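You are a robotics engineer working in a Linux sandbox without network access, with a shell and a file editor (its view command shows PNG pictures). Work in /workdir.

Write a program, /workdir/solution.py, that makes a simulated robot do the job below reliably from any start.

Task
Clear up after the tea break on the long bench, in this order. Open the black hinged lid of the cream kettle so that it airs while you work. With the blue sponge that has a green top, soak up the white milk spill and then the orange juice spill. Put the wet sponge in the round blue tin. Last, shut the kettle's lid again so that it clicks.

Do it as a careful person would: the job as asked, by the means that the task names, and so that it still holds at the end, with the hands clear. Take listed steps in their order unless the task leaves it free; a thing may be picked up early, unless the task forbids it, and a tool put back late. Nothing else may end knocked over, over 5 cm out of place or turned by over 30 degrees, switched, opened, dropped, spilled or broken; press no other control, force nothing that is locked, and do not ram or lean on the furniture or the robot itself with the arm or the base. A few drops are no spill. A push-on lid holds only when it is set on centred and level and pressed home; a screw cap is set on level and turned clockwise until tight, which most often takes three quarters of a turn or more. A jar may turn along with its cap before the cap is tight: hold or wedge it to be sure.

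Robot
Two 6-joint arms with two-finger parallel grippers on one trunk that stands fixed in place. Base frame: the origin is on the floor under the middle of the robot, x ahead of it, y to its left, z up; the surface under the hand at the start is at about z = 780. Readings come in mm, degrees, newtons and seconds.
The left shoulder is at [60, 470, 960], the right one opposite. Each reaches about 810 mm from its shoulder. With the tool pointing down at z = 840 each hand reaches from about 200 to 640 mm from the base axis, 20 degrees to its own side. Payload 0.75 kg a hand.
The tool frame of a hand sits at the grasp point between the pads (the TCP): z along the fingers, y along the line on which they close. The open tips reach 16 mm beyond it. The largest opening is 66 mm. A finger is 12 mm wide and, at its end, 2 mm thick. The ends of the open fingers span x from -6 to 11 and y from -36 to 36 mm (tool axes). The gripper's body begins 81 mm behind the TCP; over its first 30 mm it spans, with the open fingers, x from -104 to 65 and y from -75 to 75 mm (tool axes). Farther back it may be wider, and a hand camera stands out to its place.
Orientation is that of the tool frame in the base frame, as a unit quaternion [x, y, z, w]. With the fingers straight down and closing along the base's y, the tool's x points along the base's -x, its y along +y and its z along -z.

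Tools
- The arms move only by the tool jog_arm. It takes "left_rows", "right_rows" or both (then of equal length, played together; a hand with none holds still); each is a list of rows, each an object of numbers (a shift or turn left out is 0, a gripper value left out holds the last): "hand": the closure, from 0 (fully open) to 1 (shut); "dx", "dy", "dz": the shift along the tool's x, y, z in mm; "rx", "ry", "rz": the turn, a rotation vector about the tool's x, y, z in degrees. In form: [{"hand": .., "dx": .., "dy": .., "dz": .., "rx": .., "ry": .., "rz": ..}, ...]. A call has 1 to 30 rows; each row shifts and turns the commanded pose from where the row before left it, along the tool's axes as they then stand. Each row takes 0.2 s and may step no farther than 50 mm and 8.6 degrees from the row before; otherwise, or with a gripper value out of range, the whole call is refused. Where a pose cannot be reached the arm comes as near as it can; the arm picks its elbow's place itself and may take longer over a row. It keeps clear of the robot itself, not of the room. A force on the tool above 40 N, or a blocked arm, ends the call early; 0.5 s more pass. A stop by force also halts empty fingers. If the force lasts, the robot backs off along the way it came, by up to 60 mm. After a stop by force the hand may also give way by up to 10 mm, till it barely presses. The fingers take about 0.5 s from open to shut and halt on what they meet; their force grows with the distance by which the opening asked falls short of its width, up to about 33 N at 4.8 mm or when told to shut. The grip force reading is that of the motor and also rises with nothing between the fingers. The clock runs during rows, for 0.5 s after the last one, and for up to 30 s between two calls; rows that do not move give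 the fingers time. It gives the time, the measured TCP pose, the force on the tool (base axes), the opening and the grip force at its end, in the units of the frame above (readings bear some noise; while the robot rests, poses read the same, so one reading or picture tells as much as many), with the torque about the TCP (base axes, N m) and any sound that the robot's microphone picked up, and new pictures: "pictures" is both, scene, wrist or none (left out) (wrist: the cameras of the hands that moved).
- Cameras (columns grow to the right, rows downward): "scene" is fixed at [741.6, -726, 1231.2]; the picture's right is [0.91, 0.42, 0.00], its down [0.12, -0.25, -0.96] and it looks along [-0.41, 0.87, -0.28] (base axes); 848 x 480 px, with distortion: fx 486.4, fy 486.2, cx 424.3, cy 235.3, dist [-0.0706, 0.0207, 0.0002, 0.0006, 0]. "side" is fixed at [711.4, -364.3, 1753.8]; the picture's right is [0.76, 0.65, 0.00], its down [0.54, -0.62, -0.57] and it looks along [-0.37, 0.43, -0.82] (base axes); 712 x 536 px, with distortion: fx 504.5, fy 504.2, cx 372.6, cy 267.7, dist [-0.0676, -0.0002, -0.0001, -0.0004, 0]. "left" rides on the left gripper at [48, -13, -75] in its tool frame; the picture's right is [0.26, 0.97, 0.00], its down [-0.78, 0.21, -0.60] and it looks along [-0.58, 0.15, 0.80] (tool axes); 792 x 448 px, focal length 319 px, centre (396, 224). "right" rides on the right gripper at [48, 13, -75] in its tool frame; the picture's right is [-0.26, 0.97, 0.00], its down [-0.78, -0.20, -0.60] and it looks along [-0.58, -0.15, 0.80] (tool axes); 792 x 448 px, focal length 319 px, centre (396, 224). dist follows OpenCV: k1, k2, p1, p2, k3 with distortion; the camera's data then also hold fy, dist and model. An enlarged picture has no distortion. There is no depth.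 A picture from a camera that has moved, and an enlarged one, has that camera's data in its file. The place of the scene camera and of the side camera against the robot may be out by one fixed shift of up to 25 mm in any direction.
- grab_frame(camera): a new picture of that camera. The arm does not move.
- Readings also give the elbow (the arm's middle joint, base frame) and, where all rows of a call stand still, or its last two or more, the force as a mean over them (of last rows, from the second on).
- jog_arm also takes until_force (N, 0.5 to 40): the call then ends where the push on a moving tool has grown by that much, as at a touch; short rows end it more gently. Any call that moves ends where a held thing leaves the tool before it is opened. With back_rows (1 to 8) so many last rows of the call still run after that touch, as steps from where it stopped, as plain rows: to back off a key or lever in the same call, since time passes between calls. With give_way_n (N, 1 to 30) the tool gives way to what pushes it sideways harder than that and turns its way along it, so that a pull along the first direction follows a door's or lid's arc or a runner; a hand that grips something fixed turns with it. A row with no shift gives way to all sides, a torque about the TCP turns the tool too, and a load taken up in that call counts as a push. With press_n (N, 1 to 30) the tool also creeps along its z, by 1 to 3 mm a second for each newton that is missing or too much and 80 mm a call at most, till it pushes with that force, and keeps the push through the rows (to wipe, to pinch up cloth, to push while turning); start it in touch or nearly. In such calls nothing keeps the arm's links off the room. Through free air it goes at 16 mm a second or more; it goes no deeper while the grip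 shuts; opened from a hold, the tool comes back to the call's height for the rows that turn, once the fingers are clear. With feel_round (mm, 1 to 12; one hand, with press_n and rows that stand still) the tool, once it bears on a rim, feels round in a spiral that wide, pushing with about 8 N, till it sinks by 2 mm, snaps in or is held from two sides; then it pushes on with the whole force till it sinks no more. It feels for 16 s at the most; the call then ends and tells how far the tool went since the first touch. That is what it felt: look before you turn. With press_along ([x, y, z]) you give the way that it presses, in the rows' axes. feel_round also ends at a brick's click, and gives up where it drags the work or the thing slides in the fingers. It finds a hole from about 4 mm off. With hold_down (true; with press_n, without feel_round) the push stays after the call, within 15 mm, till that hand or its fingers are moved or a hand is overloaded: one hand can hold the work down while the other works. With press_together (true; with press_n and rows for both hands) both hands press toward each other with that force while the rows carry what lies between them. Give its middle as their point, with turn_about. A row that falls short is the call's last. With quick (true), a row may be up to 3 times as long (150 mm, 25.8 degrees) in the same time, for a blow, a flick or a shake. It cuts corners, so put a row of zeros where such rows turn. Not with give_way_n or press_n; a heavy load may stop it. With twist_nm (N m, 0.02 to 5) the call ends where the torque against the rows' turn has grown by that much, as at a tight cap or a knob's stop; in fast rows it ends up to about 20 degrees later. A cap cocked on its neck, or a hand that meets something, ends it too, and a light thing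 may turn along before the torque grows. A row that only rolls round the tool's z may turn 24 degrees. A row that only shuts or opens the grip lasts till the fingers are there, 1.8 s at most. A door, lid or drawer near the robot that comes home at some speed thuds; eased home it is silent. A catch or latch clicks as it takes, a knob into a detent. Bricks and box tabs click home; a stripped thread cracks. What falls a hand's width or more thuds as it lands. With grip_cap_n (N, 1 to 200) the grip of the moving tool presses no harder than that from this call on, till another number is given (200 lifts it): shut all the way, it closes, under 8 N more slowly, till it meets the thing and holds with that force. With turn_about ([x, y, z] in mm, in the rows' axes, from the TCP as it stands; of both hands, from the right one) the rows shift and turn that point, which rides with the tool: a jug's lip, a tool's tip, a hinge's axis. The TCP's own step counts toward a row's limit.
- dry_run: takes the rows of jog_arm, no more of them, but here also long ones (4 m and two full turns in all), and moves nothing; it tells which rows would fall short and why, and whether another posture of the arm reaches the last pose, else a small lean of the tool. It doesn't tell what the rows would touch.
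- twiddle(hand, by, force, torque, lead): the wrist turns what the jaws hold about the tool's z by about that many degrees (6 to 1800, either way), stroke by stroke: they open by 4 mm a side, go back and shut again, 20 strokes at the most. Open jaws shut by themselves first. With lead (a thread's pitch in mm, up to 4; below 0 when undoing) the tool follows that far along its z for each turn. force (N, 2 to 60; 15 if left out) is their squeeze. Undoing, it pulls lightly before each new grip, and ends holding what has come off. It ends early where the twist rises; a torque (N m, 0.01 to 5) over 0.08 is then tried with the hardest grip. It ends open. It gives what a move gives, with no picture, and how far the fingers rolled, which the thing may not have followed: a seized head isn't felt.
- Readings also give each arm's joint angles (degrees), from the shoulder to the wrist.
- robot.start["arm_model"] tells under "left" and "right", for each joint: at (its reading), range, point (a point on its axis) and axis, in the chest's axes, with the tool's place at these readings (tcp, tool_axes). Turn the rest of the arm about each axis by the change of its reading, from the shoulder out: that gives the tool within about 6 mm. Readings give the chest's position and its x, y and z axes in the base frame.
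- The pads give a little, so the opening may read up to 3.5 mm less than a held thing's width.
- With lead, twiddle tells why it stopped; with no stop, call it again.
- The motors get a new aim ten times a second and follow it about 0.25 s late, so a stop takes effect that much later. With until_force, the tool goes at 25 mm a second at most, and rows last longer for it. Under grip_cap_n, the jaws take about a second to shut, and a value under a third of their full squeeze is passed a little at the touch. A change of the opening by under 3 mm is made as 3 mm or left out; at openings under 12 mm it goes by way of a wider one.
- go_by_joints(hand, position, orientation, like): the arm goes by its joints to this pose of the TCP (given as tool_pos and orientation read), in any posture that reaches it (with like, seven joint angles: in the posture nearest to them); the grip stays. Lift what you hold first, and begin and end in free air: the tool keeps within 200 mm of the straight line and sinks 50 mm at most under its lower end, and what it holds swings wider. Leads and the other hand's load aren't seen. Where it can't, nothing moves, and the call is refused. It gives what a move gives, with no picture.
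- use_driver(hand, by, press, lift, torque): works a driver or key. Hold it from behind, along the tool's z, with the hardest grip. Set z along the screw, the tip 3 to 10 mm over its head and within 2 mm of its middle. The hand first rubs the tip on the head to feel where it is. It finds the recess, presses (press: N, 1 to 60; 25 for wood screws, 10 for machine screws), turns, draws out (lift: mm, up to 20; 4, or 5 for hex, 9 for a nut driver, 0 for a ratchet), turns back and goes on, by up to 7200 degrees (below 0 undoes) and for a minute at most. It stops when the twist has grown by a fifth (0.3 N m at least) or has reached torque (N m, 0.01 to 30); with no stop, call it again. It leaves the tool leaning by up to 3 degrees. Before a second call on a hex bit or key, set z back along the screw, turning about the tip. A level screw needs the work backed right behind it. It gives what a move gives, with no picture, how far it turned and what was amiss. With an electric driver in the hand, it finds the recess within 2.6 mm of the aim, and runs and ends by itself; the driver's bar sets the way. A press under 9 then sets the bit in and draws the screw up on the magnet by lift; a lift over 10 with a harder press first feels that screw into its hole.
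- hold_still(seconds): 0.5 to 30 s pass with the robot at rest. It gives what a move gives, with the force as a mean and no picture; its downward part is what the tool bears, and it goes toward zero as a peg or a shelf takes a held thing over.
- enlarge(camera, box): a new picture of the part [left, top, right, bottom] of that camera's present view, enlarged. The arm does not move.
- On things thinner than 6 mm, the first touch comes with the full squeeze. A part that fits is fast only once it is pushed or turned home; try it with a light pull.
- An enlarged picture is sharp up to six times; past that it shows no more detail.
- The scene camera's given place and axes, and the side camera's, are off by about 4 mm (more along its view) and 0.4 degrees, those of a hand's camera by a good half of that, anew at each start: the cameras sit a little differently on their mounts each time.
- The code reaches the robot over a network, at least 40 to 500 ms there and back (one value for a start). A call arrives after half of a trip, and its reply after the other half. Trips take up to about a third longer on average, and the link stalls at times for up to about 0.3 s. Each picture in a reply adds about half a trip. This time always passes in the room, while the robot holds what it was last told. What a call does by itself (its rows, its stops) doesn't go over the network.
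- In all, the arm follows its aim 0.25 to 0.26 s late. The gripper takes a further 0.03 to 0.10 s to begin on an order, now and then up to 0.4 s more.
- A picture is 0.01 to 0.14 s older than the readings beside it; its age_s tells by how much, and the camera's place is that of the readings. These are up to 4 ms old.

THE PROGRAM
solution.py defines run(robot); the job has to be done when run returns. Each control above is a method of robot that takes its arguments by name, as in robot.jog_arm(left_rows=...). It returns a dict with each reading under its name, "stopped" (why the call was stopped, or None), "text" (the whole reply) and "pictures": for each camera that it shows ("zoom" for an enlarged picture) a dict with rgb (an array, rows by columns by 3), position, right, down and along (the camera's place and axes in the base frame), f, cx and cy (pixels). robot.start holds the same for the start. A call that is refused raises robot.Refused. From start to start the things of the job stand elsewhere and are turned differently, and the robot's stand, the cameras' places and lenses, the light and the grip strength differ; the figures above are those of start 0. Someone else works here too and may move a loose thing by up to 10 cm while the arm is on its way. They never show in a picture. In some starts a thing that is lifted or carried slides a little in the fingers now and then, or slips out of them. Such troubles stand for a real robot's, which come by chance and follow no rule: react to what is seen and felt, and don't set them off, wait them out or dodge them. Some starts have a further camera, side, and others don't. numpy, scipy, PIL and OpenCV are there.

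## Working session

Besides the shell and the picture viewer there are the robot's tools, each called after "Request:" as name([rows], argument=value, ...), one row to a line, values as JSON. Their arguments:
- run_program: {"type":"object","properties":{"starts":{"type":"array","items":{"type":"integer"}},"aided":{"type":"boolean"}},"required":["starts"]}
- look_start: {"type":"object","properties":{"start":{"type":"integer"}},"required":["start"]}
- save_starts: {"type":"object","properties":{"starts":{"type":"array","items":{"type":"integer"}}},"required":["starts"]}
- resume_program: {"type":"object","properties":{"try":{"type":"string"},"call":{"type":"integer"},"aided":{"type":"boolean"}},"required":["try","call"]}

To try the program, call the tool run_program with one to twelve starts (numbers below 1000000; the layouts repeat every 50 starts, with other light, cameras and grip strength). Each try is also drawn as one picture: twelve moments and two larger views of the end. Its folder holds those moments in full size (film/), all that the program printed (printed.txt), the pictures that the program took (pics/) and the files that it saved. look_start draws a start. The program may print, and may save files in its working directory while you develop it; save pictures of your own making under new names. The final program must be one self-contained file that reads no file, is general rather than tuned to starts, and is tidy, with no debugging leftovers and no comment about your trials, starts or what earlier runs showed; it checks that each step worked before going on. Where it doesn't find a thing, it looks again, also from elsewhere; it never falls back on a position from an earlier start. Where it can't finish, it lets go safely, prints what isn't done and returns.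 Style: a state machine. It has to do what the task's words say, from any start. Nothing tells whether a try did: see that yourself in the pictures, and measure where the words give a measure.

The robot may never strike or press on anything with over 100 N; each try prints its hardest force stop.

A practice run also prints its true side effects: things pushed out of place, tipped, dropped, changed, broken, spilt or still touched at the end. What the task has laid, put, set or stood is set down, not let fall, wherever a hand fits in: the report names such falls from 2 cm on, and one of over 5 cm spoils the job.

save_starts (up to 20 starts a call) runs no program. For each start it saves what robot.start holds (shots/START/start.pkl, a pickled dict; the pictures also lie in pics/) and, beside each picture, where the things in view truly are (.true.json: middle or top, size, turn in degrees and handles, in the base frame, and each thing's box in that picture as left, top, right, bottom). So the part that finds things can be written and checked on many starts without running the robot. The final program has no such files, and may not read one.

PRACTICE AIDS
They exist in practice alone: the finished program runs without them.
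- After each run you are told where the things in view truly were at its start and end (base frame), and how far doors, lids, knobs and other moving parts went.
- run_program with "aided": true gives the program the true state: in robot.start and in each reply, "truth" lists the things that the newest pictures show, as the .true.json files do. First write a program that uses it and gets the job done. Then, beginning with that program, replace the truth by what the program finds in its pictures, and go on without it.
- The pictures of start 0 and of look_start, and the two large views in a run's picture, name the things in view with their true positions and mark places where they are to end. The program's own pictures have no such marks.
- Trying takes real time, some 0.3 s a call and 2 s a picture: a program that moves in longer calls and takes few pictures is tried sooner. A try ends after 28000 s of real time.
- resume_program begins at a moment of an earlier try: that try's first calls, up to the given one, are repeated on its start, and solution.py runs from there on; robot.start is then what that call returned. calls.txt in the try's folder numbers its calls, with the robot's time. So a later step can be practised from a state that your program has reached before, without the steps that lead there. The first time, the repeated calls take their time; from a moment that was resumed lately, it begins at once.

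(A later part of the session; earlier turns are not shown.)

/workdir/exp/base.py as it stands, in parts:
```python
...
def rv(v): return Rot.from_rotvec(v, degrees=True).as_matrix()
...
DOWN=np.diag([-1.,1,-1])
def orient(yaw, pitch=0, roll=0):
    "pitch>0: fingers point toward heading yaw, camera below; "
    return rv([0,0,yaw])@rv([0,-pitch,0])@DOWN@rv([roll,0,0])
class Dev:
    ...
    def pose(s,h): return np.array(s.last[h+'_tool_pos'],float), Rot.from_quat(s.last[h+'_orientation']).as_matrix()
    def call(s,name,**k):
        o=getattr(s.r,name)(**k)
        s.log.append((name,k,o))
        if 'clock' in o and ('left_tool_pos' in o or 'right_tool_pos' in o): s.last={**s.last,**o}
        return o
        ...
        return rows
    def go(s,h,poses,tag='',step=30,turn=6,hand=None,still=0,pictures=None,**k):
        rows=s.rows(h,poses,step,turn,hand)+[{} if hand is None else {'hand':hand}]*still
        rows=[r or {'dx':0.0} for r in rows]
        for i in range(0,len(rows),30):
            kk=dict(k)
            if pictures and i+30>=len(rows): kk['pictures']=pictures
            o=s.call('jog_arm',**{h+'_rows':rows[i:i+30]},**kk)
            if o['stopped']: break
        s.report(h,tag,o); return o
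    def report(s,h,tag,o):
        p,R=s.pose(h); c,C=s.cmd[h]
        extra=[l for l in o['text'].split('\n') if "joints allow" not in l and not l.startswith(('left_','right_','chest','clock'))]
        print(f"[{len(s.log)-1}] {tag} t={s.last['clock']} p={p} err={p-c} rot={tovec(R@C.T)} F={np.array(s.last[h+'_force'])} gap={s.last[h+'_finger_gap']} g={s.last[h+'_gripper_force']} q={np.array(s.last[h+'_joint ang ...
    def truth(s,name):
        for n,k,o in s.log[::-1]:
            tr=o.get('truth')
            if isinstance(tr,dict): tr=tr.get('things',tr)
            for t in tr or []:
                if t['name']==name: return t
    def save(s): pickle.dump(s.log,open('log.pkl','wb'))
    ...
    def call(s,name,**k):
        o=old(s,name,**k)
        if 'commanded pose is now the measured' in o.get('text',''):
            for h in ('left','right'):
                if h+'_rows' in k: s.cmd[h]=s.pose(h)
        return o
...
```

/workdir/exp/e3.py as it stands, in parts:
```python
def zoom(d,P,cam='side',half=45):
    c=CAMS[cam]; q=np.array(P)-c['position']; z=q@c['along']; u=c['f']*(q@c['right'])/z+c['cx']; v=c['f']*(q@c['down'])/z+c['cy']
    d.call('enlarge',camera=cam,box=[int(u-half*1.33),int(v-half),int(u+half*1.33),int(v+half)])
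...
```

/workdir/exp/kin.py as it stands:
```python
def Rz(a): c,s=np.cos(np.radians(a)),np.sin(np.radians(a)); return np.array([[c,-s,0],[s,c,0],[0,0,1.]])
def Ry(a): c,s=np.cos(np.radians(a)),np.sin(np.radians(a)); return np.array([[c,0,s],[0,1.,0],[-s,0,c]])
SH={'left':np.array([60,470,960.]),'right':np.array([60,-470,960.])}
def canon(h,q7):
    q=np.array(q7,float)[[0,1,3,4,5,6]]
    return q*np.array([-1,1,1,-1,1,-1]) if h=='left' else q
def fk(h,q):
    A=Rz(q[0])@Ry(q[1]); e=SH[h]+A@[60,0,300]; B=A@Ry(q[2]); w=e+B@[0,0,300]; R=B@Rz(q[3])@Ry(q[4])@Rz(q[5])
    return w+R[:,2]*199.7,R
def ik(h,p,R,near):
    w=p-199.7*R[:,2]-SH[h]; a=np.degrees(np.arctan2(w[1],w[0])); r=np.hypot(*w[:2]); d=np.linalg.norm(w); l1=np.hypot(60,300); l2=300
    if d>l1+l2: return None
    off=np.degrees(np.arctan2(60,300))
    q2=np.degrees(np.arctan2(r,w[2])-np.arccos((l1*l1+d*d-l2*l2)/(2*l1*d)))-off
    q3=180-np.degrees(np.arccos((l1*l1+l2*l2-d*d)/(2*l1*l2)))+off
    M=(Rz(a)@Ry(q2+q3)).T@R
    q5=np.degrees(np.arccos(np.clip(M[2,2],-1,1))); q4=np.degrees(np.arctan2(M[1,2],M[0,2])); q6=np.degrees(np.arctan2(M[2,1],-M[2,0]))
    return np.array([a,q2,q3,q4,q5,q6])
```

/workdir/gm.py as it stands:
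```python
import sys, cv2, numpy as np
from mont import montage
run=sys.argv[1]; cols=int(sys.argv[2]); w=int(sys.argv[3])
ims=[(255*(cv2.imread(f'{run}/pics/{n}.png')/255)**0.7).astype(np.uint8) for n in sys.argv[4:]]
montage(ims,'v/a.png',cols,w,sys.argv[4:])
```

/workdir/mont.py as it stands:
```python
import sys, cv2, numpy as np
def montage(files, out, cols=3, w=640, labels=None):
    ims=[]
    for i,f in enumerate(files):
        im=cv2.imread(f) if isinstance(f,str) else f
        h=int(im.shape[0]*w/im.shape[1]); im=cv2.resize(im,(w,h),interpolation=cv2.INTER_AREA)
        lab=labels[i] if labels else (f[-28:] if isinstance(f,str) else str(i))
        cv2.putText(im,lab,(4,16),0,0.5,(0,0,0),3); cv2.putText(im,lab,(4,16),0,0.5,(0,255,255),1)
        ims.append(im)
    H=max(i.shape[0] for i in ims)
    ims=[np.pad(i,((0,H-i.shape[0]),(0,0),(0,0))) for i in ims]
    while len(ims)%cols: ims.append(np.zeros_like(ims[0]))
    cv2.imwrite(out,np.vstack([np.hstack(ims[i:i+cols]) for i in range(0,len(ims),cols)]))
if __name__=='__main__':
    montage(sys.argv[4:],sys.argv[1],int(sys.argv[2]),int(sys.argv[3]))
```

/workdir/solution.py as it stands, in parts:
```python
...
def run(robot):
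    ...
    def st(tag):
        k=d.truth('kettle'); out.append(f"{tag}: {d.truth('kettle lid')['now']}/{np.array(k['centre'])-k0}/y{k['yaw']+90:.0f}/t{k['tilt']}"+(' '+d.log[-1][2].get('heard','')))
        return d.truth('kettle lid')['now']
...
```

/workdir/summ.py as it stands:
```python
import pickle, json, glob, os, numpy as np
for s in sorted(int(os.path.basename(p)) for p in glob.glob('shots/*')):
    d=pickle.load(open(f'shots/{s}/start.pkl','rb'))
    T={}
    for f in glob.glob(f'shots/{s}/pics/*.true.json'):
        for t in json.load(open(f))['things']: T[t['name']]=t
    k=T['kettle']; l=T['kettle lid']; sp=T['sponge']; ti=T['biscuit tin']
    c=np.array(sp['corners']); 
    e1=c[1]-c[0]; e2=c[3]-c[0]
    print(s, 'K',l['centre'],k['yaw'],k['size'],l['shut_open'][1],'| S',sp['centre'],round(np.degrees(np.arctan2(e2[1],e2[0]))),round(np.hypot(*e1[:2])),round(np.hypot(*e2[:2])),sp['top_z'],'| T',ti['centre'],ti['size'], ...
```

```bash
cd /workdir && for s in 2 4 6 8 10 0 3; do [ -d runs/007_start$s ] && { echo "== $s"; cat runs/007_start$s/printed.txt | tail -3; }; done; cat runs/007_start2/calls.txt; ls runs/007_start2/pics; python summ.py | cut -c1-170
```

```text
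== 2
grip 22.6: 0.0/[-1 0 0]/y1/t0 | z24 10: 0.1/[-1 11 5]/y1/t8 | z28 12: 0.1/[-1 14 6]/y1/t10 | z32 16: 0.1/[ 0 14 10]/y1/t10 | z36 18: 0.1/[-1 13 12]/y1/t10 | z40 22: 0.1/[ 0 12 16]/y1/t10 | z44 25: 0.1/[-1 11 19]/y1/t10 | z48 28: 0.1/[ 0 9 22]/y1/t10 | down: -0.0/[14 37 0]/y9/t0 
== 4
grip 22.8: 0.0/[-1 1 0]/y0/t0 | z24 10: 0.1/[-2 6 4]/y2/t6 | z28 13: 0.2/[-2 10 5]/y2/t8 | z32 17: 0.2/[ 0 17 8]/y2/t12 | z36 20: 0.2/[-1 16 11]/y2/t12 | z40 21: 0.2/[-2 14 12]/y2/t11 | z44 24: 0.2/[-2 13 16]/y2/t11 | z48 30: 0.2/[-1 13 21]/y2/t11 | down: -0.0/[10 39 0]/y7/t0 
== 6
grip 22.7: 0.0/[0 1 0]/y-1/t0 | z24 12: 0.1/[-2 9 5]/y-1/t7 | z28 15: 0.1/[-2 15 6]/y-1/t10 | z32 19: 0.2/[-1 14 10]/y-1/t10 | z36 21: 0.2/[-2 14 13]/y-1/t10 | z40 25: 0.2/[-1 13 16]/y-1/t10 | z44 27: 0.2/[-2 12 19]/y-1/t10 | z48 31: 0.2/[-2 11 22]/y-1/t10 | down: -0.0/[ 2 34 0]/y-2/t0 
== 8
grip 22.3: 0.0/[-1 1 0]/y0/t0 | z24 12: 0.1/[-3 5 4]/y1/t6 | z28 14: 0.1/[-3 8 5]/y1/t8 | z32 16: 0.1/[-4 11 6]/y1/t10 | z36 20: 0.1/[-4 15 9]/y1/t12 | z40 24: 0.1/[-3 15 13]/y1/t12 | z44 27: 0.1/[-3 14 16]/y1/t12 | z48 30: 0.1/[-3 12 19]/y0/t12 | down: -0.0/[-1 38 0]/y-1/t0 
== 10
grip 22.9: 0.0/[0 0 0]/y0/t0 | z24 11: 0.1/[-1 11 5]/y1/t8 | z28 14: 0.1/[-2 17 6]/y1/t11 | z32 16: 0.1/[-2 16 9]/y1/t11 | z36 19: 0.1/[-3 14 11]/y1/t11 | z40 22: 0.1/[-3 13 15]/y1/t11 | z44 26: 0.1/[-2 12 18]/y1/t11 | z48 30: 0.1/[-2 12 22]/y1/t11 | down: -0.0/[ 6 37 0]/y2/t0 
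== 3
grip 22.8: 0.0/[1 0 0]/y-1/t0 | z8 4: 0.0/[1 0 0]/y0/t0 | z12 6: 0.1/[ 0 -1 1]/y0/t1 | z16 7: 0.2/[ 0 -3 1]/y0/t2 | z20 13: 6.9/[1 0 0]/y-1/t0 | a28: 22.3/[1 0 0]/y0/t0 | a84: 76.0/[-1 -3 0]/y-2/t0 | rel: 81.6/[ 0 -3 0]/y-2/t0 | back: 81.7/[ 0 -3 0]/y-2/t0 
1 3.1 s jog_arm
2 4.6 s jog_arm
3 6.1 s jog_arm
4 7.9 s jog_arm
5 9.3 s jog_arm
6 10.3 s jog_arm
7 11.3 s jog_arm
8 12.3 s jog_arm
9 13.3 s jog_arm
10 14.3 s jog_arm
11 15.3 s jog_arm
12 16.3 s jog_arm
13 17.4 s jog_arm
14 18.5 s jog_arm
15 19.4 s jog_arm
16 19.7 s grab_frame
17 22.8 s jog_arm
18 24.2 s jog_arm
000_left.json
000_left.png
000_right.json
000_right.png
000_scene.json
000_scene.png
000_side.json
000_side.png
001_right.json
001_right.png
002_right.json
002_right.png
005_right.json
005_right.png
019_right.json
019_right.png
0 K [380.0, -254.0, 979.0] -90.0 [219.0, 156.0, 196.0] 82.0 | S [327.0, 237.0, 796.0] 99 60 89 812.0 | T [645.0, -167.0, 822.0] [196.0, 196.0, 85.0] ['old television'] Tr
1 K [330.0, -254.0, 979.0] -90.0 [219.0, 156.0, 196.0] 82.0 | S [310.0, 282.0, 796.0] 132 59 89 812.0 | T [577.0, -79.0, 822.0] [196.0, 196.0, 85.0] ['old television', 'y
2 K [381.0, -303.0, 979.0] -90.0 [219.0, 156.0, 196.0] 82.0 | S [293.0, 196.0, 796.0] 116 89 60 812.0 | T [615.0, -114.0, 822.0] [196.0, 196.0, 85.0] ['old television'] T
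3 K [331.0, -303.0, 979.0] -90.0 [219.0, 156.0, 196.0] 82.0 | S [288.0, 104.0, 796.0] 89 60 90 812.0 | T [590.0, -89.0, 822.0] [196.0, 196.0, 85.0] ['old television', 'ye
4 K [380.0, -304.0, 979.0] -90.0 [219.0, 156.0, 196.0] 82.0 | S [359.0, 265.0, 796.0] 108 90 60 812.0 | T [649.0, -141.0, 822.0] [196.0, 196.0, 85.0] ['old television'] T
5 K [330.0, -154.0, 979.0] -90.0 [219.0, 156.0, 196.0] 82.0 | S [301.0, 214.0, 796.0] 91 60 89 812.0 | T [575.0, -58.0, 822.0] [196.0, 196.0, 85.0] ['yellow pot'] True
6 K [330.0, -304.0, 979.0] -90.0 [219.0, 156.0, 196.0] 82.0 | S [308.0, 161.0, 796.0] 96 59 89 812.0 | T [563.0, -264.0, 822.0] [196.0, 196.0, 85.0] ['old television', 'y
7 K [331.0, -153.0, 979.0] -90.0 [219.0, 156.0, 196.0] 82.0 | S [246.0, 297.0, 796.0] 96 60 90 812.0 | T [575.0, -21.0, 822.0] [196.0, 196.0, 85.0] ['yellow pot'] True
8 K [330.0, -304.0, 979.0] -90.0 [219.0, 156.0, 196.0] 82.0 | S [320.0, 245.0, 796.0] 165 60 90 812.0 | T [573.0, -204.0, 822.0] [196.0, 196.0, 85.0] ['old television', '
9 K [331.0, -153.0, 979.0] -90.0 [219.0, 156.0, 196.0] 82.0 | S [322.0, 333.0, 796.0] 123 61 90 812.0 | T [583.0, -22.0, 822.0] [196.0, 196.0, 85.0] ['yellow pot'] True
10 K [331.0, -303.0, 979.0] -90.0 [219.0, 156.0, 196.0] 82.0 | S [300.0, 70.0, 796.0] 150 90 60 812.0 | T [597.0, -167.0, 822.0] [196.0, 196.0, 85.0] ['old television', '
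11 K [330.0, -304.0, 979.0] -90.0 [219.0, 156.0, 196.0] 82.0 | S [295.0, 264.0, 796.0] 109 90 60 812.0 | T [582.0, -288.0, 822.0] [196.0, 196.0, 85.0] ['old television', 
12 K [330.0, -254.0, 979.0] -90.0 [219.0, 156.0, 196.0] 82.0 | S [315.0, 270.0, 796.0] 138 59 89 812.0 | T [543.0, -211.0, 822.0] [196.0, 196.0, 85.0] ['old television', 
13 K [331.0, -253.0, 979.0] -90.0 [219.0, 156.0, 196.0] 82.0 | S [320.0, 240.0, 796.0] 114 89 60 812.0 | T [571.0, -159.0, 822.0] [196.0, 196.0, 85.0] ['old television', 
14 K [381.0, -403.0, 979.0] -90.0 [219.0, 156.0, 196.0] 82.0 | S [294.0, 160.0, 796.0] 166 60 90 812.0 | T [636.0, -227.0, 822.0] [196.0, 196.0, 85.0] ['old television'] 
15 K [330.0, -254.0, 979.0] -90.0 [219.0, 156.0, 196.0] 82.0 | S [263.0, 290.0, 796.0] 119 90 60 812.0 | T [588.0, -98.0, 822.0] [196.0, 196.0, 85.0] ['old television', '
16 K [331.0, -153.0, 979.0] -90.0 [219.0, 156.0, 196.0] 82.0 | S [290.0, 189.0, 796.0] 91 60 90 812.0 | T [593.0, 17.0, 822.0] [196.0, 196.0, 85.0] ['yellow pot'] True
17 K [331.0, -303.0, 979.0] -90.0 [219.0, 156.0, 196.0] 82.0 | S [268.0, 233.0, 796.0] 102 59 90 812.0 | T [585.0, -298.0, 822.0] [196.0, 196.0, 85.0] ['old television', 
18 K [330.0, -254.0, 979.0] -90.0 [219.0, 156.0, 196.0] 82.0 | S [256.0, 211.0, 796.0] 170 60 89 812.0 | T [570.0, -163.0, 822.0] [196.0, 196.0, 85.0] ['old television', 
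19 K [330.0, -254.0, 979.0] -90.0 [219.0, 156.0, 196.0] 82.0 | S [326.0, 228.0, 796.0] 101 60 90 812.0 | T [587.0, -96.0, 822.0] [196.0, 196.0, 85.0] ['old television', '
20 K [380.0, -204.0, 979.0] -90.0 [219.0, 156.0, 196.0] 82.0 | S [305.0, 221.0, 796.0] 150 90 60 812.0 | T [636.0, -104.0, 822.0] [196.0, 196.0, 85.0] [] True
21 K [380.0, -204.0, 979.0] -90.0 [219.0, 156.0, 196.0] 82.0 | S [355.0, 256.0, 796.0] 172 60 90 812.0 | T [622.0, -26.0, 822.0] [196.0, 196.0, 85.0] [] True
22 K [380.0, -204.0, 979.0] -90.0 [219.0, 156.0, 196.0] 82.0 | S [296.0, 339.0, 796.0] 132 89 59 812.0 | T [606.0, -103.0, 822.0] [196.0, 196.0, 85.0] ['yellow pot'] True
23 K [330.0, -154.0, 979.0] -90.0 [219.0, 156.0, 196.0] 82.0 | S [270.0, 195.0, 796.0] 129 89 60 812.0 | T [595.0, -111.0, 822.0] [196.0, 196.0, 85.0] ['yellow pot'] True
24 K [380.0, -204.0, 979.0] -90.0 [219.0, 156.0, 196.0] 82.0 | S [296.0, 162.0, 796.0] 162 89 60 812.0 | T [617.0, -155.0, 822.0] [196.0, 196.0, 85.0] [] True
25 K [330.0, -304.0, 979.0] -90.0 [219.0, 156.0, 196.0] 82.0 | S [255.0, 31.0, 796.0] 102 90 59 812.0 | T [572.0, -179.0, 822.0] [196.0, 196.0, 85.0] ['old television', '
26 K [381.0, -203.0, 979.0] -90.0 [219.0, 156.0, 196.0] 82.0 | S [339.0, 179.0, 796.0] 132 59 89 812.0 | T [613.0, -152.0, 822.0] [196.0, 196.0, 85.0] ['yellow pot'] True
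27 K [380.0, -304.0, 979.0] -90.0 [219.0, 156.0, 196.0] 82.0 | S [304.0, 251.0, 796.0] 160 60 90 812.0 | T [605.0, -241.0, 822.0] [196.0, 196.0, 85.0] ['old television', 
28 K [430.0, -254.0, 979.0] -90.0 [219.0, 156.0, 196.0] 82.0 | S [337.0, 177.0, 796.0] 160 89 59 812.0 | T [681.0, -94.0, 822.0] [196.0, 196.0, 85.0] [] True
29 K [330.0, -154.0, 979.0] -90.0 [219.0, 156.0, 196.0] 82.0 | S [247.0, 181.0, 796.0] 167 59 89 812.0 | T [596.0, -54.0, 822.0] [196.0, 196.0, 85.0] ['yellow pot'] True
30 K [431.0, -353.0, 979.0] -90.0 [219.0, 156.0, 196.0] 82.0 | S [342.0, 218.0, 796.0] 170 60 89 812.0 | T [682.0, -306.0, 822.0] [196.0, 196.0, 85.0] ['old television', 
31 K [330.0, -254.0, 979.0] -90.0 [219.0, 156.0, 196.0] 82.0 | S [310.0, 88.0, 796.0] 159 60 90 812.0 | T [584.0, -235.0, 822.0] [196.0, 196.0, 85.0] ['old television', '
32 K [380.0, -204.0, 979.0] -90.0 [219.0, 156.0, 196.0] 82.0 | S [300.0, 341.0, 796.0] 101 90 60 812.0 | T [580.0, -14.0, 822.0] [196.0, 196.0, 85.0] [] True
33 K [381.0, -303.0, 979.0] -90.0 [219.0, 156.0, 196.0] 82.0 | S [320.0, 106.0, 796.0] 97 89 59 812.0 | T [645.0, -217.0, 822.0] [196.0, 196.0, 85.0] ['old television', '
34 K [331.0, -253.0, 979.0] -90.0 [219.0, 156.0, 196.0] 82.0 | S [353.0, 244.0, 796.0] 89 89 60 812.0 | T [546.0, -136.0, 822.0] [196.0, 196.0, 85.0] ['old television', '
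35 K [330.0, -254.0, 979.0] -90.0 [219.0, 156.0, 196.0] 82.0 | S [277.0, 323.0, 796.0] 166 90 60 812.0 | T [583.0, -135.0, 822.0] [196.0, 196.0, 85.0] ['old television', 
36 K [330.0, -254.0, 979.0] -90.0 [219.0, 156.0, 196.0] 82.0 | S [389.0, 244.0, 796.0] 96 59 90 812.0 | T [544.0, -79.0, 822.0] [196.0, 196.0, 85.0] ['old television', 'y
37 K [330.0, -254.0, 979.0] -90.0 [219.0, 156.0, 196.0] 82.0 | S [359.0, 278.0, 796.0] 100 89 60 812.0 | T [530.0, -92.0, 822.0] [196.0, 196.0, 85.0] ['old television', '
38 K [381.0, -303.0, 979.0] -90.0 [219.0, 156.0, 196.0] 82.0 | S [303.0, 165.0, 796.0] 146 60 90 812.0 | T [642.0, -280.0, 822.0] [196.0, 196.0, 85.0] ['old television', 
39 K [331.0, -253.0, 979.0] -90.0 [219.0, 156.0, 196.0] 82.0 | S [322.0, 241.0, 796.0] 163 90 61 812.0 | T [584.0, -158.0, 822.0] [196.0, 196.0, 85.0] ['old television', 
```

View /workdir/start0/pics/000_scene.png

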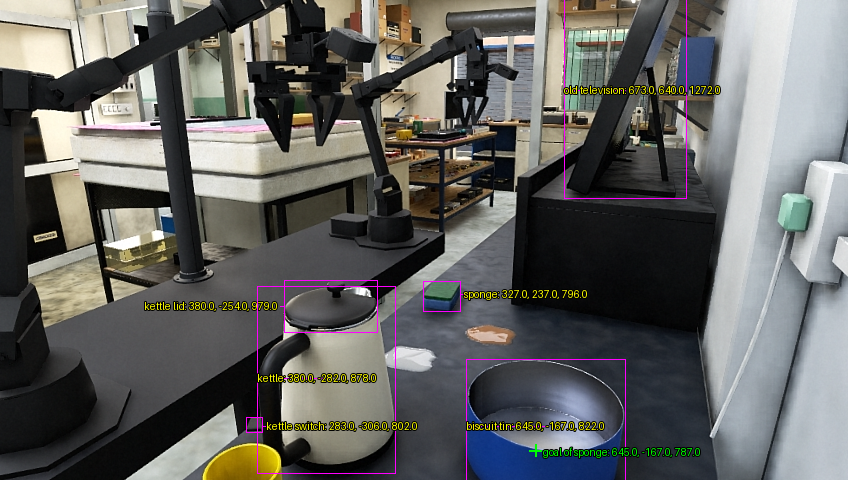

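```bash
cd /workdir && ls runs/007_start3/pics runs/003_start0/pics | head -60; python gm.py runs/007_start3 2 792 001_right 002_right 005_right $(ls runs/007_start3/pics | grep png | tail -1 | sed s/.png//)
```

```text
runs/003_start0/pics:
000_left.json
000_left.png
000_right.json
000_right.png
000_scene.json
000_scene.png
000_side.json
000_side.png
003_right.json
003_right.png
027_right.json
027_right.png
029_right.json
029_right.png
030_right.json
030_right.png
030_scene.json
030_scene.png
033_right.json
033_right.png
034_right.json
034_right.png
034_scene.json
034_scene.png
035_right.json
035_right.png
036_left.json
036_left.png
038_left.json
038_left.png
039_left.json
039_left.png
039_scene.json
039_scene.png

runs/007_start3/pics:
000_left.json
000_left.png
000_right.json
000_right.png
000_scene.json
000_scene.png
000_side.json
000_side.png
001_right.json
001_right.png
002_right.json
002_right.png
005_right.json
005_right.png
010_right.json
010_right.png
012_right.json
012_right.png
014_right.json
014_right.png
```

View /workdir/v/a.png

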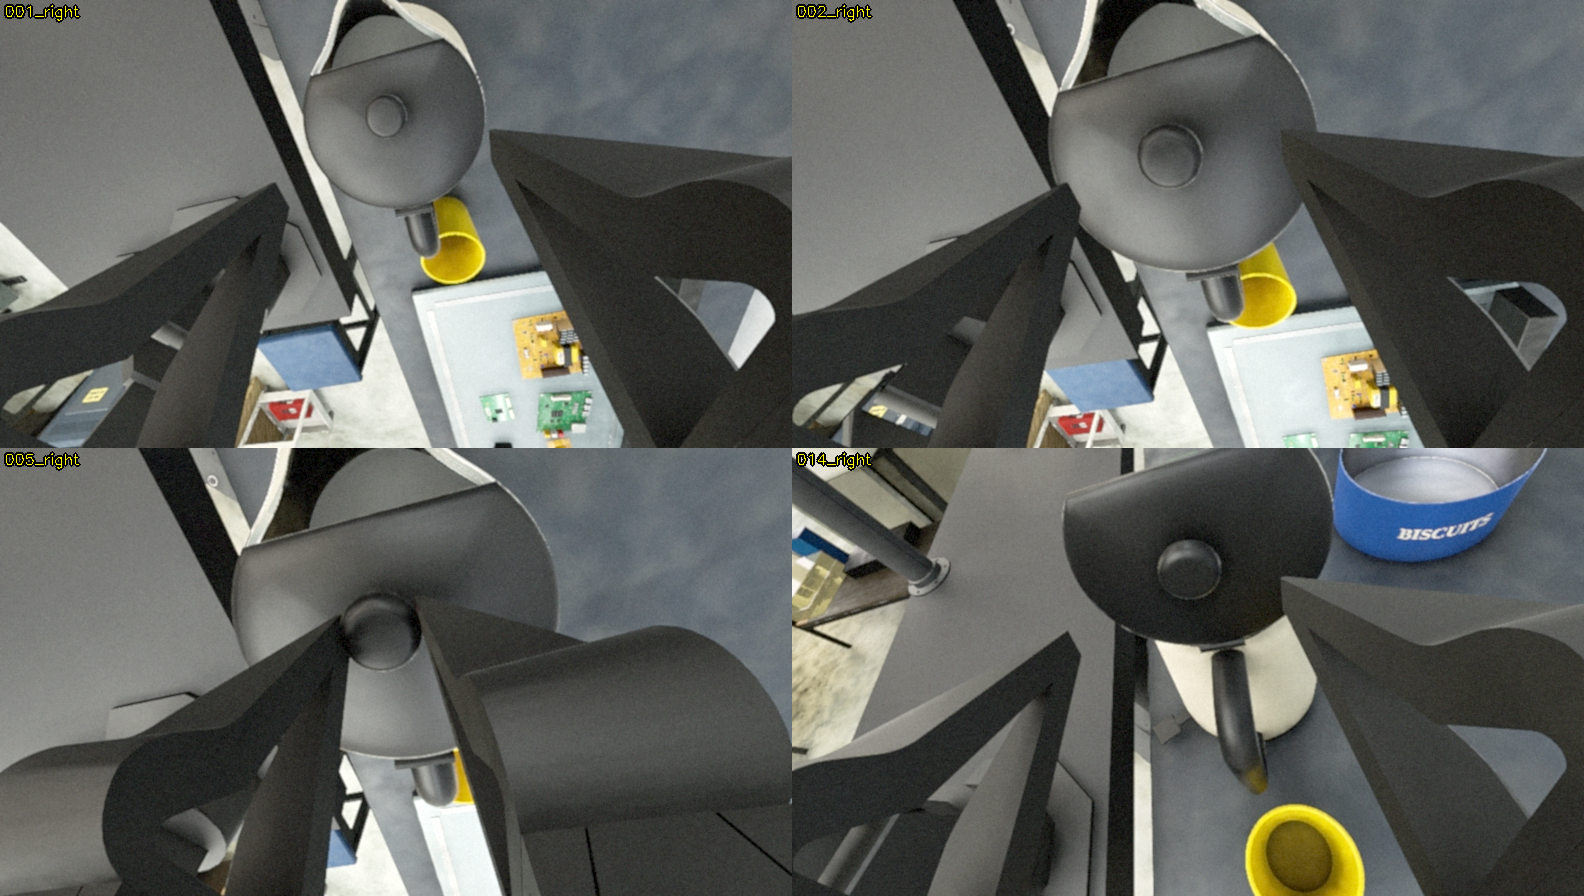

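```bash
cd /workdir && cat > exp/e6.py <<'EOF'
def box(pic,P,half):
    q=np.array(P,float)-pic['position']; z=q@np.array(pic['along'])
    u=pic['cx']+pic['f']*(q@np.array(pic['right']))/z; v=pic['cy']+pic['f']*(q@np.array(pic['down']))/z
    r=half*pic['f']/z; H,W=pic['rgb'].shape[:2]
    return [int(max(0,u-r*1.5)),int(max(0,v-r)),int(min(W,u+r*1.5)),int(min(H,v+r))]
def run(robot):
    d=Dev(robot); h='right'
    try:
        L=d.truth('kettle lid'); print(L); K=np.array(L['centre'],float)
        # left hand camera looks at the spout
        for tag,p,R in (('a',K+[-40,190,60],orient(-65,80)@rv([0,0,180])),('b',K+[-40,170,-30],orient(-65,95)@rv([0,0,180])),('c',K+[-50,170,40],orient(-65,70))):
            print(ik('left',p,R,None))
            o=d.call('go_by_joints',hand='left',position=[float(v) for v in p],orientation=[float(v) for v in Rot.from_matrix(R).as_quat()])
            d.cmd['left']=d.pose('left'); d.report('left',tag,o)
            pic=d.call('grab_frame',camera='left')['pictures']['left']
            try: d.call('enlarge',camera='left',box=box(pic,K+[0,35,0],60))
            except Exception as e: print(e)
            if tag=='a':
                for R2 in (orient(-90,0),orient(0,0)):
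                    d.go('right',[(K+[0,60,110],R2)],'r',hand=1,turn=8)
                    d.call('grab_frame',camera='left')
                    try: d.call('enlarge',camera='left',box=box(pic,K+[0,60,130],70))
                    except Exception as e: print(e)
    finally: d.save()
EOF
cat exp/base.py exp/kin.py exp/vis.py exp/e6.py > solution.py
```

```text
(no output)
```

Request:
run_program(starts=[7], aided=true)

```text
start 7: the program ran to its end; ended at 18 s after 15 calls; force stops 0; side effects: none; picture: runs/008_start7/film.png
truly, at the start (base frame, mm): kettle lid middle [331.0, -153.0, 979.0], turned to -0.0 degrees (shut 0.0, open 82.0); sponge middle [246.0, 297.0, 796.0]; biscuit tin middle [575.0, -21.0, 822.0], turned 125.0 degrees; kettle middle [330.0, -181.0, 878.0], turned -90.0 degrees; kettle switch middle [233.0, -205.0, 802.0], turned to -0.0 degrees (shut 0.0, open 14.0); yellow pot middle [350.0, -340.0, 830.0], turned -180.0 degrees
truly, at the end (base frame, mm): kettle lid middle [331.0, -153.0, 979.0], turned to -0.0 degrees (shut 0.0, open 82.0); sponge middle [246.0, 297.0, 796.0]; biscuit tin middle [575.0, -21.0, 822.0], turned 125.0 degrees; kettle middle [330.0, -181.0, 878.0], turned -90.0 degrees; kettle switch middle [233.0, -205.0, 802.0], turned to -0.0 degrees (shut 0.0, open 14.0); yellow pot middle [350.0, -340.0, 830.0], turned -180.0 degrees
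truly, parts that move: kettle lid turns from 0 (shut) to 82 (open) degrees: -0 at the start, -0 to -0 on the way, -0 at the end; kettle switch turns from 0 (shut) to 14 (open) degrees: -0 at the start, -0 to -0 on the way, -0 at the end
{'name': 'kettle lid', 'centre': [331.0, -153.0, 979.0], 'handles': [[330.0, -137.0, 1002.0]], 'moves': 'turns', 'axis': [1.0, 0.0, 0.0], 'pivot': [330.0, -212.0, 979.0], 'now': -0.0, 'shut_open': [0.0, 82.0]}
[ -59.9   -0.1  128.5 -169.5   28.8   -8.4]
[1] a t=4.1 p=[ 292.2   34.4 1023.4] err=[0. 0. 0.] rot=[0. 0. 0.] F=[  8.3 -10.8  -4.8] gap=66.0 g=0.0 q=[ 59.8   1.9   0.  128.3 169.   28.7   8.9] stop=None []
[4] r t=7.8 p=[ 330.7  -92.7 1087.5] err=[-0.3  0.3 -1.5] rot=[-0.4  0.4  0.5] F=[ 9.1 14.1 10.3] gap=0.0 g=25.8 q=[ 54.3  24.    0.   51.1   0.1 105.4 143.8] stop=None []
-1 is not a number from 0 to 448
[6] r t=11.4 p=[ 331.5  -92.4 1084.9] err=[ 0.5  0.6 -4.1] rot=[-0.2  0.5 -0.3] F=[10.8 14.3 10.5] gap=0.0 g=25.5 q=[ 54.2  23.9   0.   51.6   0.2 104.9  54.6] stop=None []
-1 is not a number from 0 to 448
[ -61.7   25.8  129.5 -176.5   70.3   -1.5]
[8] b t=13.6 p=[293.6  17.9 947.1] err=[0. 0. 0.] rot=[0. 0. 0.] F=[ 2.1 -2.7  5.9] gap=66.0 g=0.0 q=[ 60.9  25.9   0.  129.3 175.3  69.7   1.9] stop=None []
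[ -63.4    1.9  122.8 -174.1   14.7  174.8]
[11] c t=17.3 p=[281.2  18.5 995.9] err=[0. 0. 0.] rot=[0. 0. 0.] F=[ 2.4  0.3 -9.9] gap=66.0 g=0.1 q=[  63.5    4.     0.   123.4  175.6   14.7 -175.6] stop=None []
```

```bash
cd /workdir && ls runs/008_start7/pics | grep png; python gm.py runs/008_start7 3 660 $(ls runs/008_start7/pics | grep png | grep -v ^000 | sed s/.png//)
```

```text
000_left.png
000_right.png
000_scene.png
000_side.png
002_left.png
003_zoom.png
006_left.png
008_left.png
011_left.png
012_zoom.png
014_left.png
015_zoom.png
```

View /workdir/v/a.png

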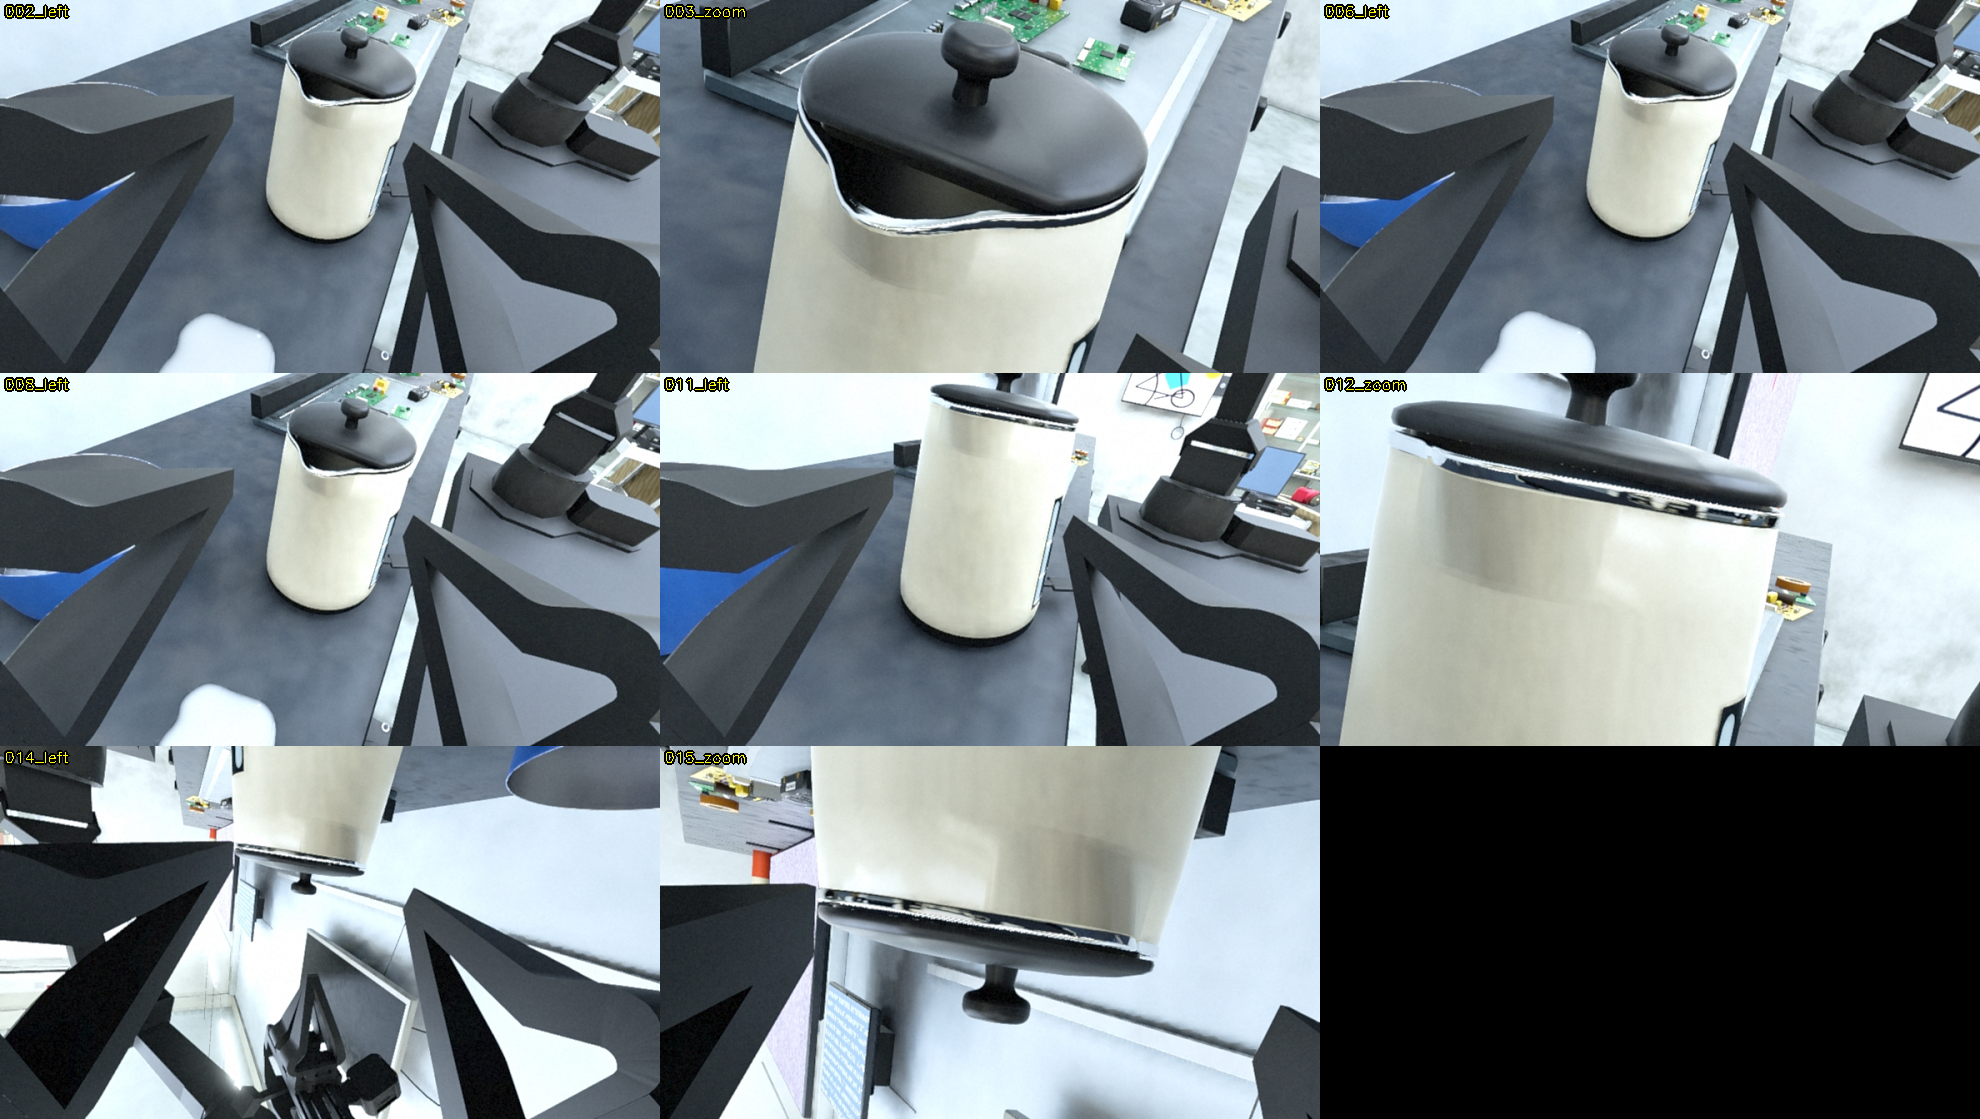

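```bash
cd /workdir && cat > exp/e7.py <<'EOF'
def run(robot):
    d=Dev(robot); h='right'
    out=[]
    def st(tag):
        k=d.truth('kettle'); out.append(f"{tag}: {d.truth('kettle lid')['now']}/{np.array(k['centre'])-k0}/y{k['yaw']+90:.0f}/t{k['tilt']}/g{d.last['right_finger_gap']:.0f}/{d.last['right_gripper_force']:.0f}"+(' '+d.log[-1][2].get('heard','')))
        return d.truth('kettle lid')['now']
    d.report=lambda *a: None
    try:
        k0=np.array(d.truth('kettle')['centre'])
        for th,d1 in((32,8),):
            K=np.array(d.truth('kettle lid')['centre'],float); K[2]=976
            R=rv([0,-15,0])@rv([-th,0,0])@DOWN; t=R[:,2]
            s,c=np.sin(np.radians(th)),np.cos(np.radians(th))
            gap=40*c-4-(2*d1+40*s)*.47
            lat=2+d1*.47+gap/2
            tip=K+[0,37,0]+t*d1-np.array([0,-c,s])*lat
            p=tip-16*t
            print(ik(h,p,R,None),gap)
            d.go(h,[(p-60*t+[0,0,30],R)],'above',pictures='wrist',turn=8,hand=1)
            d.go(h,[(p-30*t,R)],'above',pictures='wrist')
            e=d.pose(h)[0]-d.cmd[h][0]
            d.go(h,[(p-e,R)],'down',step=10,pictures='wrist'); st('in')
            for w in (10,16,22,28,34,40):
                d.go(h,[d.cmd[h]],'spread',hand=1-w/66,still=1,pictures='wrist')
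                if st(f'w{w}')>3: break
            d.go(h,[d.cmd[h]],'shut',hand=1,still=1); st('shut')
            d.go(h,[(p-60*t,R)],'out',pictures='wrist'); st('out')
        print(' | '.join(out).replace('. ',' ').replace('.]',']').replace('  ',' '))
    finally: d.save()
EOF
cat exp/base.py exp/kin.py exp/vis.py exp/e7.py > solution.py
```

```text
(no output)
```

Request:
run_program(starts=[2,4,6,8], aided=true)

```text
start 2: the program ran to its end; ended at 50 s after 11 calls; force stops 0; side effects: none; picture: runs/009_start2/film.png
truly, at the start (base frame, mm): kettle lid middle [381.0, -303.0, 979.0], turned to -0.0 degrees (shut 0.0, open 82.0); sponge middle [293.0, 196.0, 796.0]; biscuit tin middle [615.0, -114.0, 822.0], turned 87.0 degrees; kettle middle [380.0, -331.0, 878.0], turned -90.0 degrees; kettle switch middle [283.0, -355.0, 802.0], turned to -0.0 degrees (shut 0.0, open 14.0); old television middle [672.0, 590.0, 1272.0], turned -90.0 degrees
truly, at the end (base frame, mm): kettle lid middle [375.0, -310.0, 982.0], turned to 2.9 degrees (shut 0.0, open 82.0); sponge middle [293.0, 196.0, 796.0]; biscuit tin middle [615.0, -114.0, 822.0], turned 87.0 degrees; kettle middle [375.0, -338.0, 878.0], turned -89.0 degrees; kettle switch middle [279.0, -363.0, 802.0], turned to 0.0 degrees (shut 0.0, open 14.0); yellow pot middle [400.0, -490.0, 830.0], turned -180.0 degrees; old television middle [672.0, 590.0, 1272.0], turned -90.0 degrees
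truly, parts that move: kettle lid turns from 0 (shut) to 82 (open) degrees: -0 at the start, -0 to 2.9 on the way, 2.9 at the end; kettle switch turns from 0 (shut) to 14 (open) degrees: -0 at the start, -0 to -0 on the way, 0 at the end
[ 49.7  15.9  92.  -30.7  89.8  59. ] 12.439441678672786
in: -0.0/[0 0 0]/y0/t0/g0/25 | w10: 0.1/[ 0 -1 0]/y0/t0/g0/0 | w16: 0.1/[ 0 -1 0]/y0/t0/g0/0 | w22: 0.1/[ 0 -1 0]/y0/t0/g0/0 | w28: 0.1/[ 0 -1 0]/y0/t0/g0/0 | w34: 0.1/[ 0 -1 0]/y0/t0/g0/0 | w40: 0.1/[ 0 -1 0]/y0/t0/g0/0 | shut: 0.1/[ 0 -1 0]/y0/t0/g0/0 | out: 2.9/[-5 -7 0]/y1/t0/g0/24

start 4: the program ran to its end; ended at 33 s after 9 calls; force stops 0; side effects: none; picture: runs/009_start4/film.png
truly, at the start (base frame, mm): kettle lid middle [380.0, -304.0, 979.0], turned to -0.0 degrees (shut 0.0, open 82.0); sponge middle [359.0, 265.0, 796.0]; biscuit tin middle [649.0, -141.0, 822.0], turned 59.0 degrees; kettle middle [380.0, -332.0, 878.0], turned -90.0 degrees; old television middle [673.0, 590.0, 1272.0], turned -90.0 degrees; kettle switch middle [283.0, -356.0, 802.0], turned to -0.0 degrees (shut 0.0, open 14.0)
truly, at the end (base frame, mm): kettle lid middle [380.0, -305.0, 982.0], turned to 2.9 degrees (shut 0.0, open 82.0); sponge middle [359.0, 265.0, 796.0]; biscuit tin middle [649.0, -141.0, 822.0], turned 59.0 degrees; kettle middle [379.0, -333.0, 878.0], turned -90.0 degrees; kettle switch middle [283.0, -356.0, 802.0], turned to 0.0 degrees (shut 0.0, open 14.0); old television middle [673.0, 590.0, 1272.0], turned -90.0 degrees
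truly, parts that move: kettle lid turns from 0 (shut) to 82 (open) degrees: -0 at the start, -0 to 4.8 on the way, 2.9 at the end; kettle switch turns from 0 (shut) to 14 (open) degrees: -0 at the start, -0 to -0 on the way, 0 at the end
[ 49.7  15.7  92.4 -30.7  89.7  59. ] 12.439441678672786
in: -0.0/[0 0 0]/y0/t0/g0/26 | w10: 0.3/[0 0 0]/y0/t0/g0/0 | w16: 0.5/[-1 0 0]/y-1/t0/g1/0 | w22: 0.8/[-1 0 0]/y-1/t0/g2/0 | w28: 4.8/[-1 -1 0]/y0/t0/g9/0 | shut: 2.9/[-1 -1 0]/y0/t0/g0/1 | out: 2.9/[-1 -1 0]/y0/t0/g0/0

start 6: the program ran to its end; ended at 42 s after 11 calls; force stops 0; side effects: none; picture: runs/009_start6/film.png
truly, at the start (base frame, mm): kettle lid middle [330.0, -304.0, 979.0], turned to -0.0 degrees (shut 0.0, open 82.0); sponge middle [308.0, 161.0, 796.0]; biscuit tin middle [563.0, -264.0, 822.0], turned 167.0 degrees; kettle middle [330.0, -332.0, 878.0], turned -90.0 degrees; old television middle [623.0, 590.0, 1272.0], turned -90.0 degrees; kettle switch middle [233.0, -356.0, 802.0], turned to -0.0 degrees (shut 0.0, open 14.0); yellow pot middle [350.0, -490.0, 830.0], turned 180.0 degrees
truly, at the end (base frame, mm): kettle lid middle [331.0, -303.0, 979.0], turned to -0.0 degrees (shut 0.0, open 82.0); sponge middle [308.0, 161.0, 796.0]; biscuit tin middle [563.0, -264.0, 822.0], turned 167.0 degrees; kettle middle [330.0, -331.0, 878.0], turned -91.0 degrees; kettle switch middle [233.0, -353.0, 802.0], turned to 0.0 degrees (shut 0.0, open 14.0); yellow pot middle [350.0, -490.0, 830.0], turned 180.0 degrees; old television middle [623.0, 590.0, 1272.0], turned -90.0 degrees
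truly, parts that move: kettle lid turns from 0 (shut) to 82 (open) degrees: -0 at the start, -0 to 0.2 on the way, -0 at the end; kettle switch turns from 0 (shut) to 14 (open) degrees: -0 at the start, -0 to -0 on the way, 0 at the end
[ 55.2  10.2 100.2 -28.9  90.3  64.8] 12.439441678672786
in: -0.0/[0 0 0]/y0/t0/g0/26 | w10: 0.1/[0 1 0]/y-1/t0/g5/0 | w16: 0.2/[0 1 0]/y-1/t0/g5/0 | w22: 0.2/[0 1 0]/y-1/t0/g5/0 | w28: 0.2/[0 1 0]/y-1/t0/g5/0 | w34: 0.2/[0 1 0]/y-1/t0/g5/0 | w40: 0.1/[0 1 0]/y-1/t0/g5/0 | shut: -0.0/[0 1 0]/y-1/t0/g0/24 | out: -0.0/[0 1 0]/y-1/t0/g0/24

start 8: the program ran to its end; ended at 17 s after 11 calls; force stops 1, the hardest at 40 N; side effects: none; picture: runs/009_start8/film.png
truly, at the start (base frame, mm): kettle lid middle [330.0, -304.0, 979.0], turned to -0.0 degrees (shut 0.0, open 82.0); sponge middle [320.0, 245.0, 796.0]; biscuit tin middle [573.0, -204.0, 822.0], turned -88.0 degrees; kettle middle [330.0, -332.0, 878.0], turned -90.0 degrees; old television middle [623.0, 590.0, 1272.0], turned -90.0 degrees; kettle switch middle [233.0, -356.0, 802.0], turned to -0.0 degrees (shut 0.0, open 14.0); yellow pot middle [350.0, -490.0, 830.0], turned 180.0 degrees
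truly, at the end (base frame, mm): kettle lid middle [332.0, -298.0, 979.0], turned to -0.0 degrees (shut 0.0, open 82.0); sponge middle [320.0, 245.0, 796.0]; biscuit tin middle [573.0, -204.0, 822.0], turned -88.0 degrees; kettle middle [329.0, -326.0, 878.0], turned -95.0 degrees; kettle switch middle [231.0, -342.0, 802.0], turned to 0.0 degrees (shut 0.0, open 14.0); yellow pot middle [350.0, -490.0, 830.0], turned 180.0 degrees; old television middle [623.0, 590.0, 1272.0], turned -90.0 degrees
truly, parts that move: kettle lid turns from 0 (shut) to 82 (open) degrees: -0 at the start, -0 to -0 on the way, -0 at the end; kettle switch turns from 0 (shut) to 14 (open) degrees: -0 at the start, -0 to -0 on the way, 0 at the end
[ 55.2  10.2 100.2 -28.9  90.3  64.8] 12.439441678672786
in: -0.0/[ 2 -1 0]/y-1/t0/g0/23 | w10: -0.0/[ 2 -1 0]/y-1/t0/g9/0 | w16: -0.0/[2 0 0]/y-2/t0/g15/0 | w22: -0.0/[1 2 0]/y-3/t0/g21/0 | w28: -0.0/[1 3 0]/y-3/t0/g27/0 | w34: -0.0/[0 5 0]/y-4/t0/g33/0 | w40: -0.0/[-1 6 0]/y-5/t0/g39/0 | shut: -0.0/[-1 6 0]/y-5/t0/g0/21 | out: -0.0/[-1 6 0]/y-5/t0/g0/21
```

```bash
cd /workdir && for s in 2 4 6 8; do ls runs/009_start$s/pics | grep right.png | tr '\n' ' '; echo; done; python - <<'EOF'
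import cv2,numpy as np,glob
from mont import montage
ims=[];lab=[]
for s in (2,4,6,8):
    fs=sorted(glob.glob(f'runs/009_start{s}/pics/*right.png'))
    for f in (fs[2],fs[3],fs[-2]):
        im=cv2.imread(f)[0:330,150:650]; ims.append((255*(im/255)**0.6).astype(np.uint8)); lab.append(f[8:])
montage(ims,'v/a.png',3,620,lab)
EOF
```

```text
000_right.png 001_right.png 002_right.png 003_right.png 004_right.png 006_right.png 008_right.png 010_right.png 012_right.png 014_right.png 018_right.png 
000_right.png 001_right.png 002_right.png 003_right.png 004_right.png 006_right.png 008_right.png 010_right.png 013_right.png 
000_right.png 001_right.png 002_right.png 003_right.png 004_right.png 006_right.png 008_right.png 010_right.png 012_right.png 014_right.png 017_right.png 
000_right.png 001_right.png 002_right.png 003_right.png 004_right.png 006_right.png 007_right.png 008_right.png 010_right.png 011_right.png 013_right.png 
```

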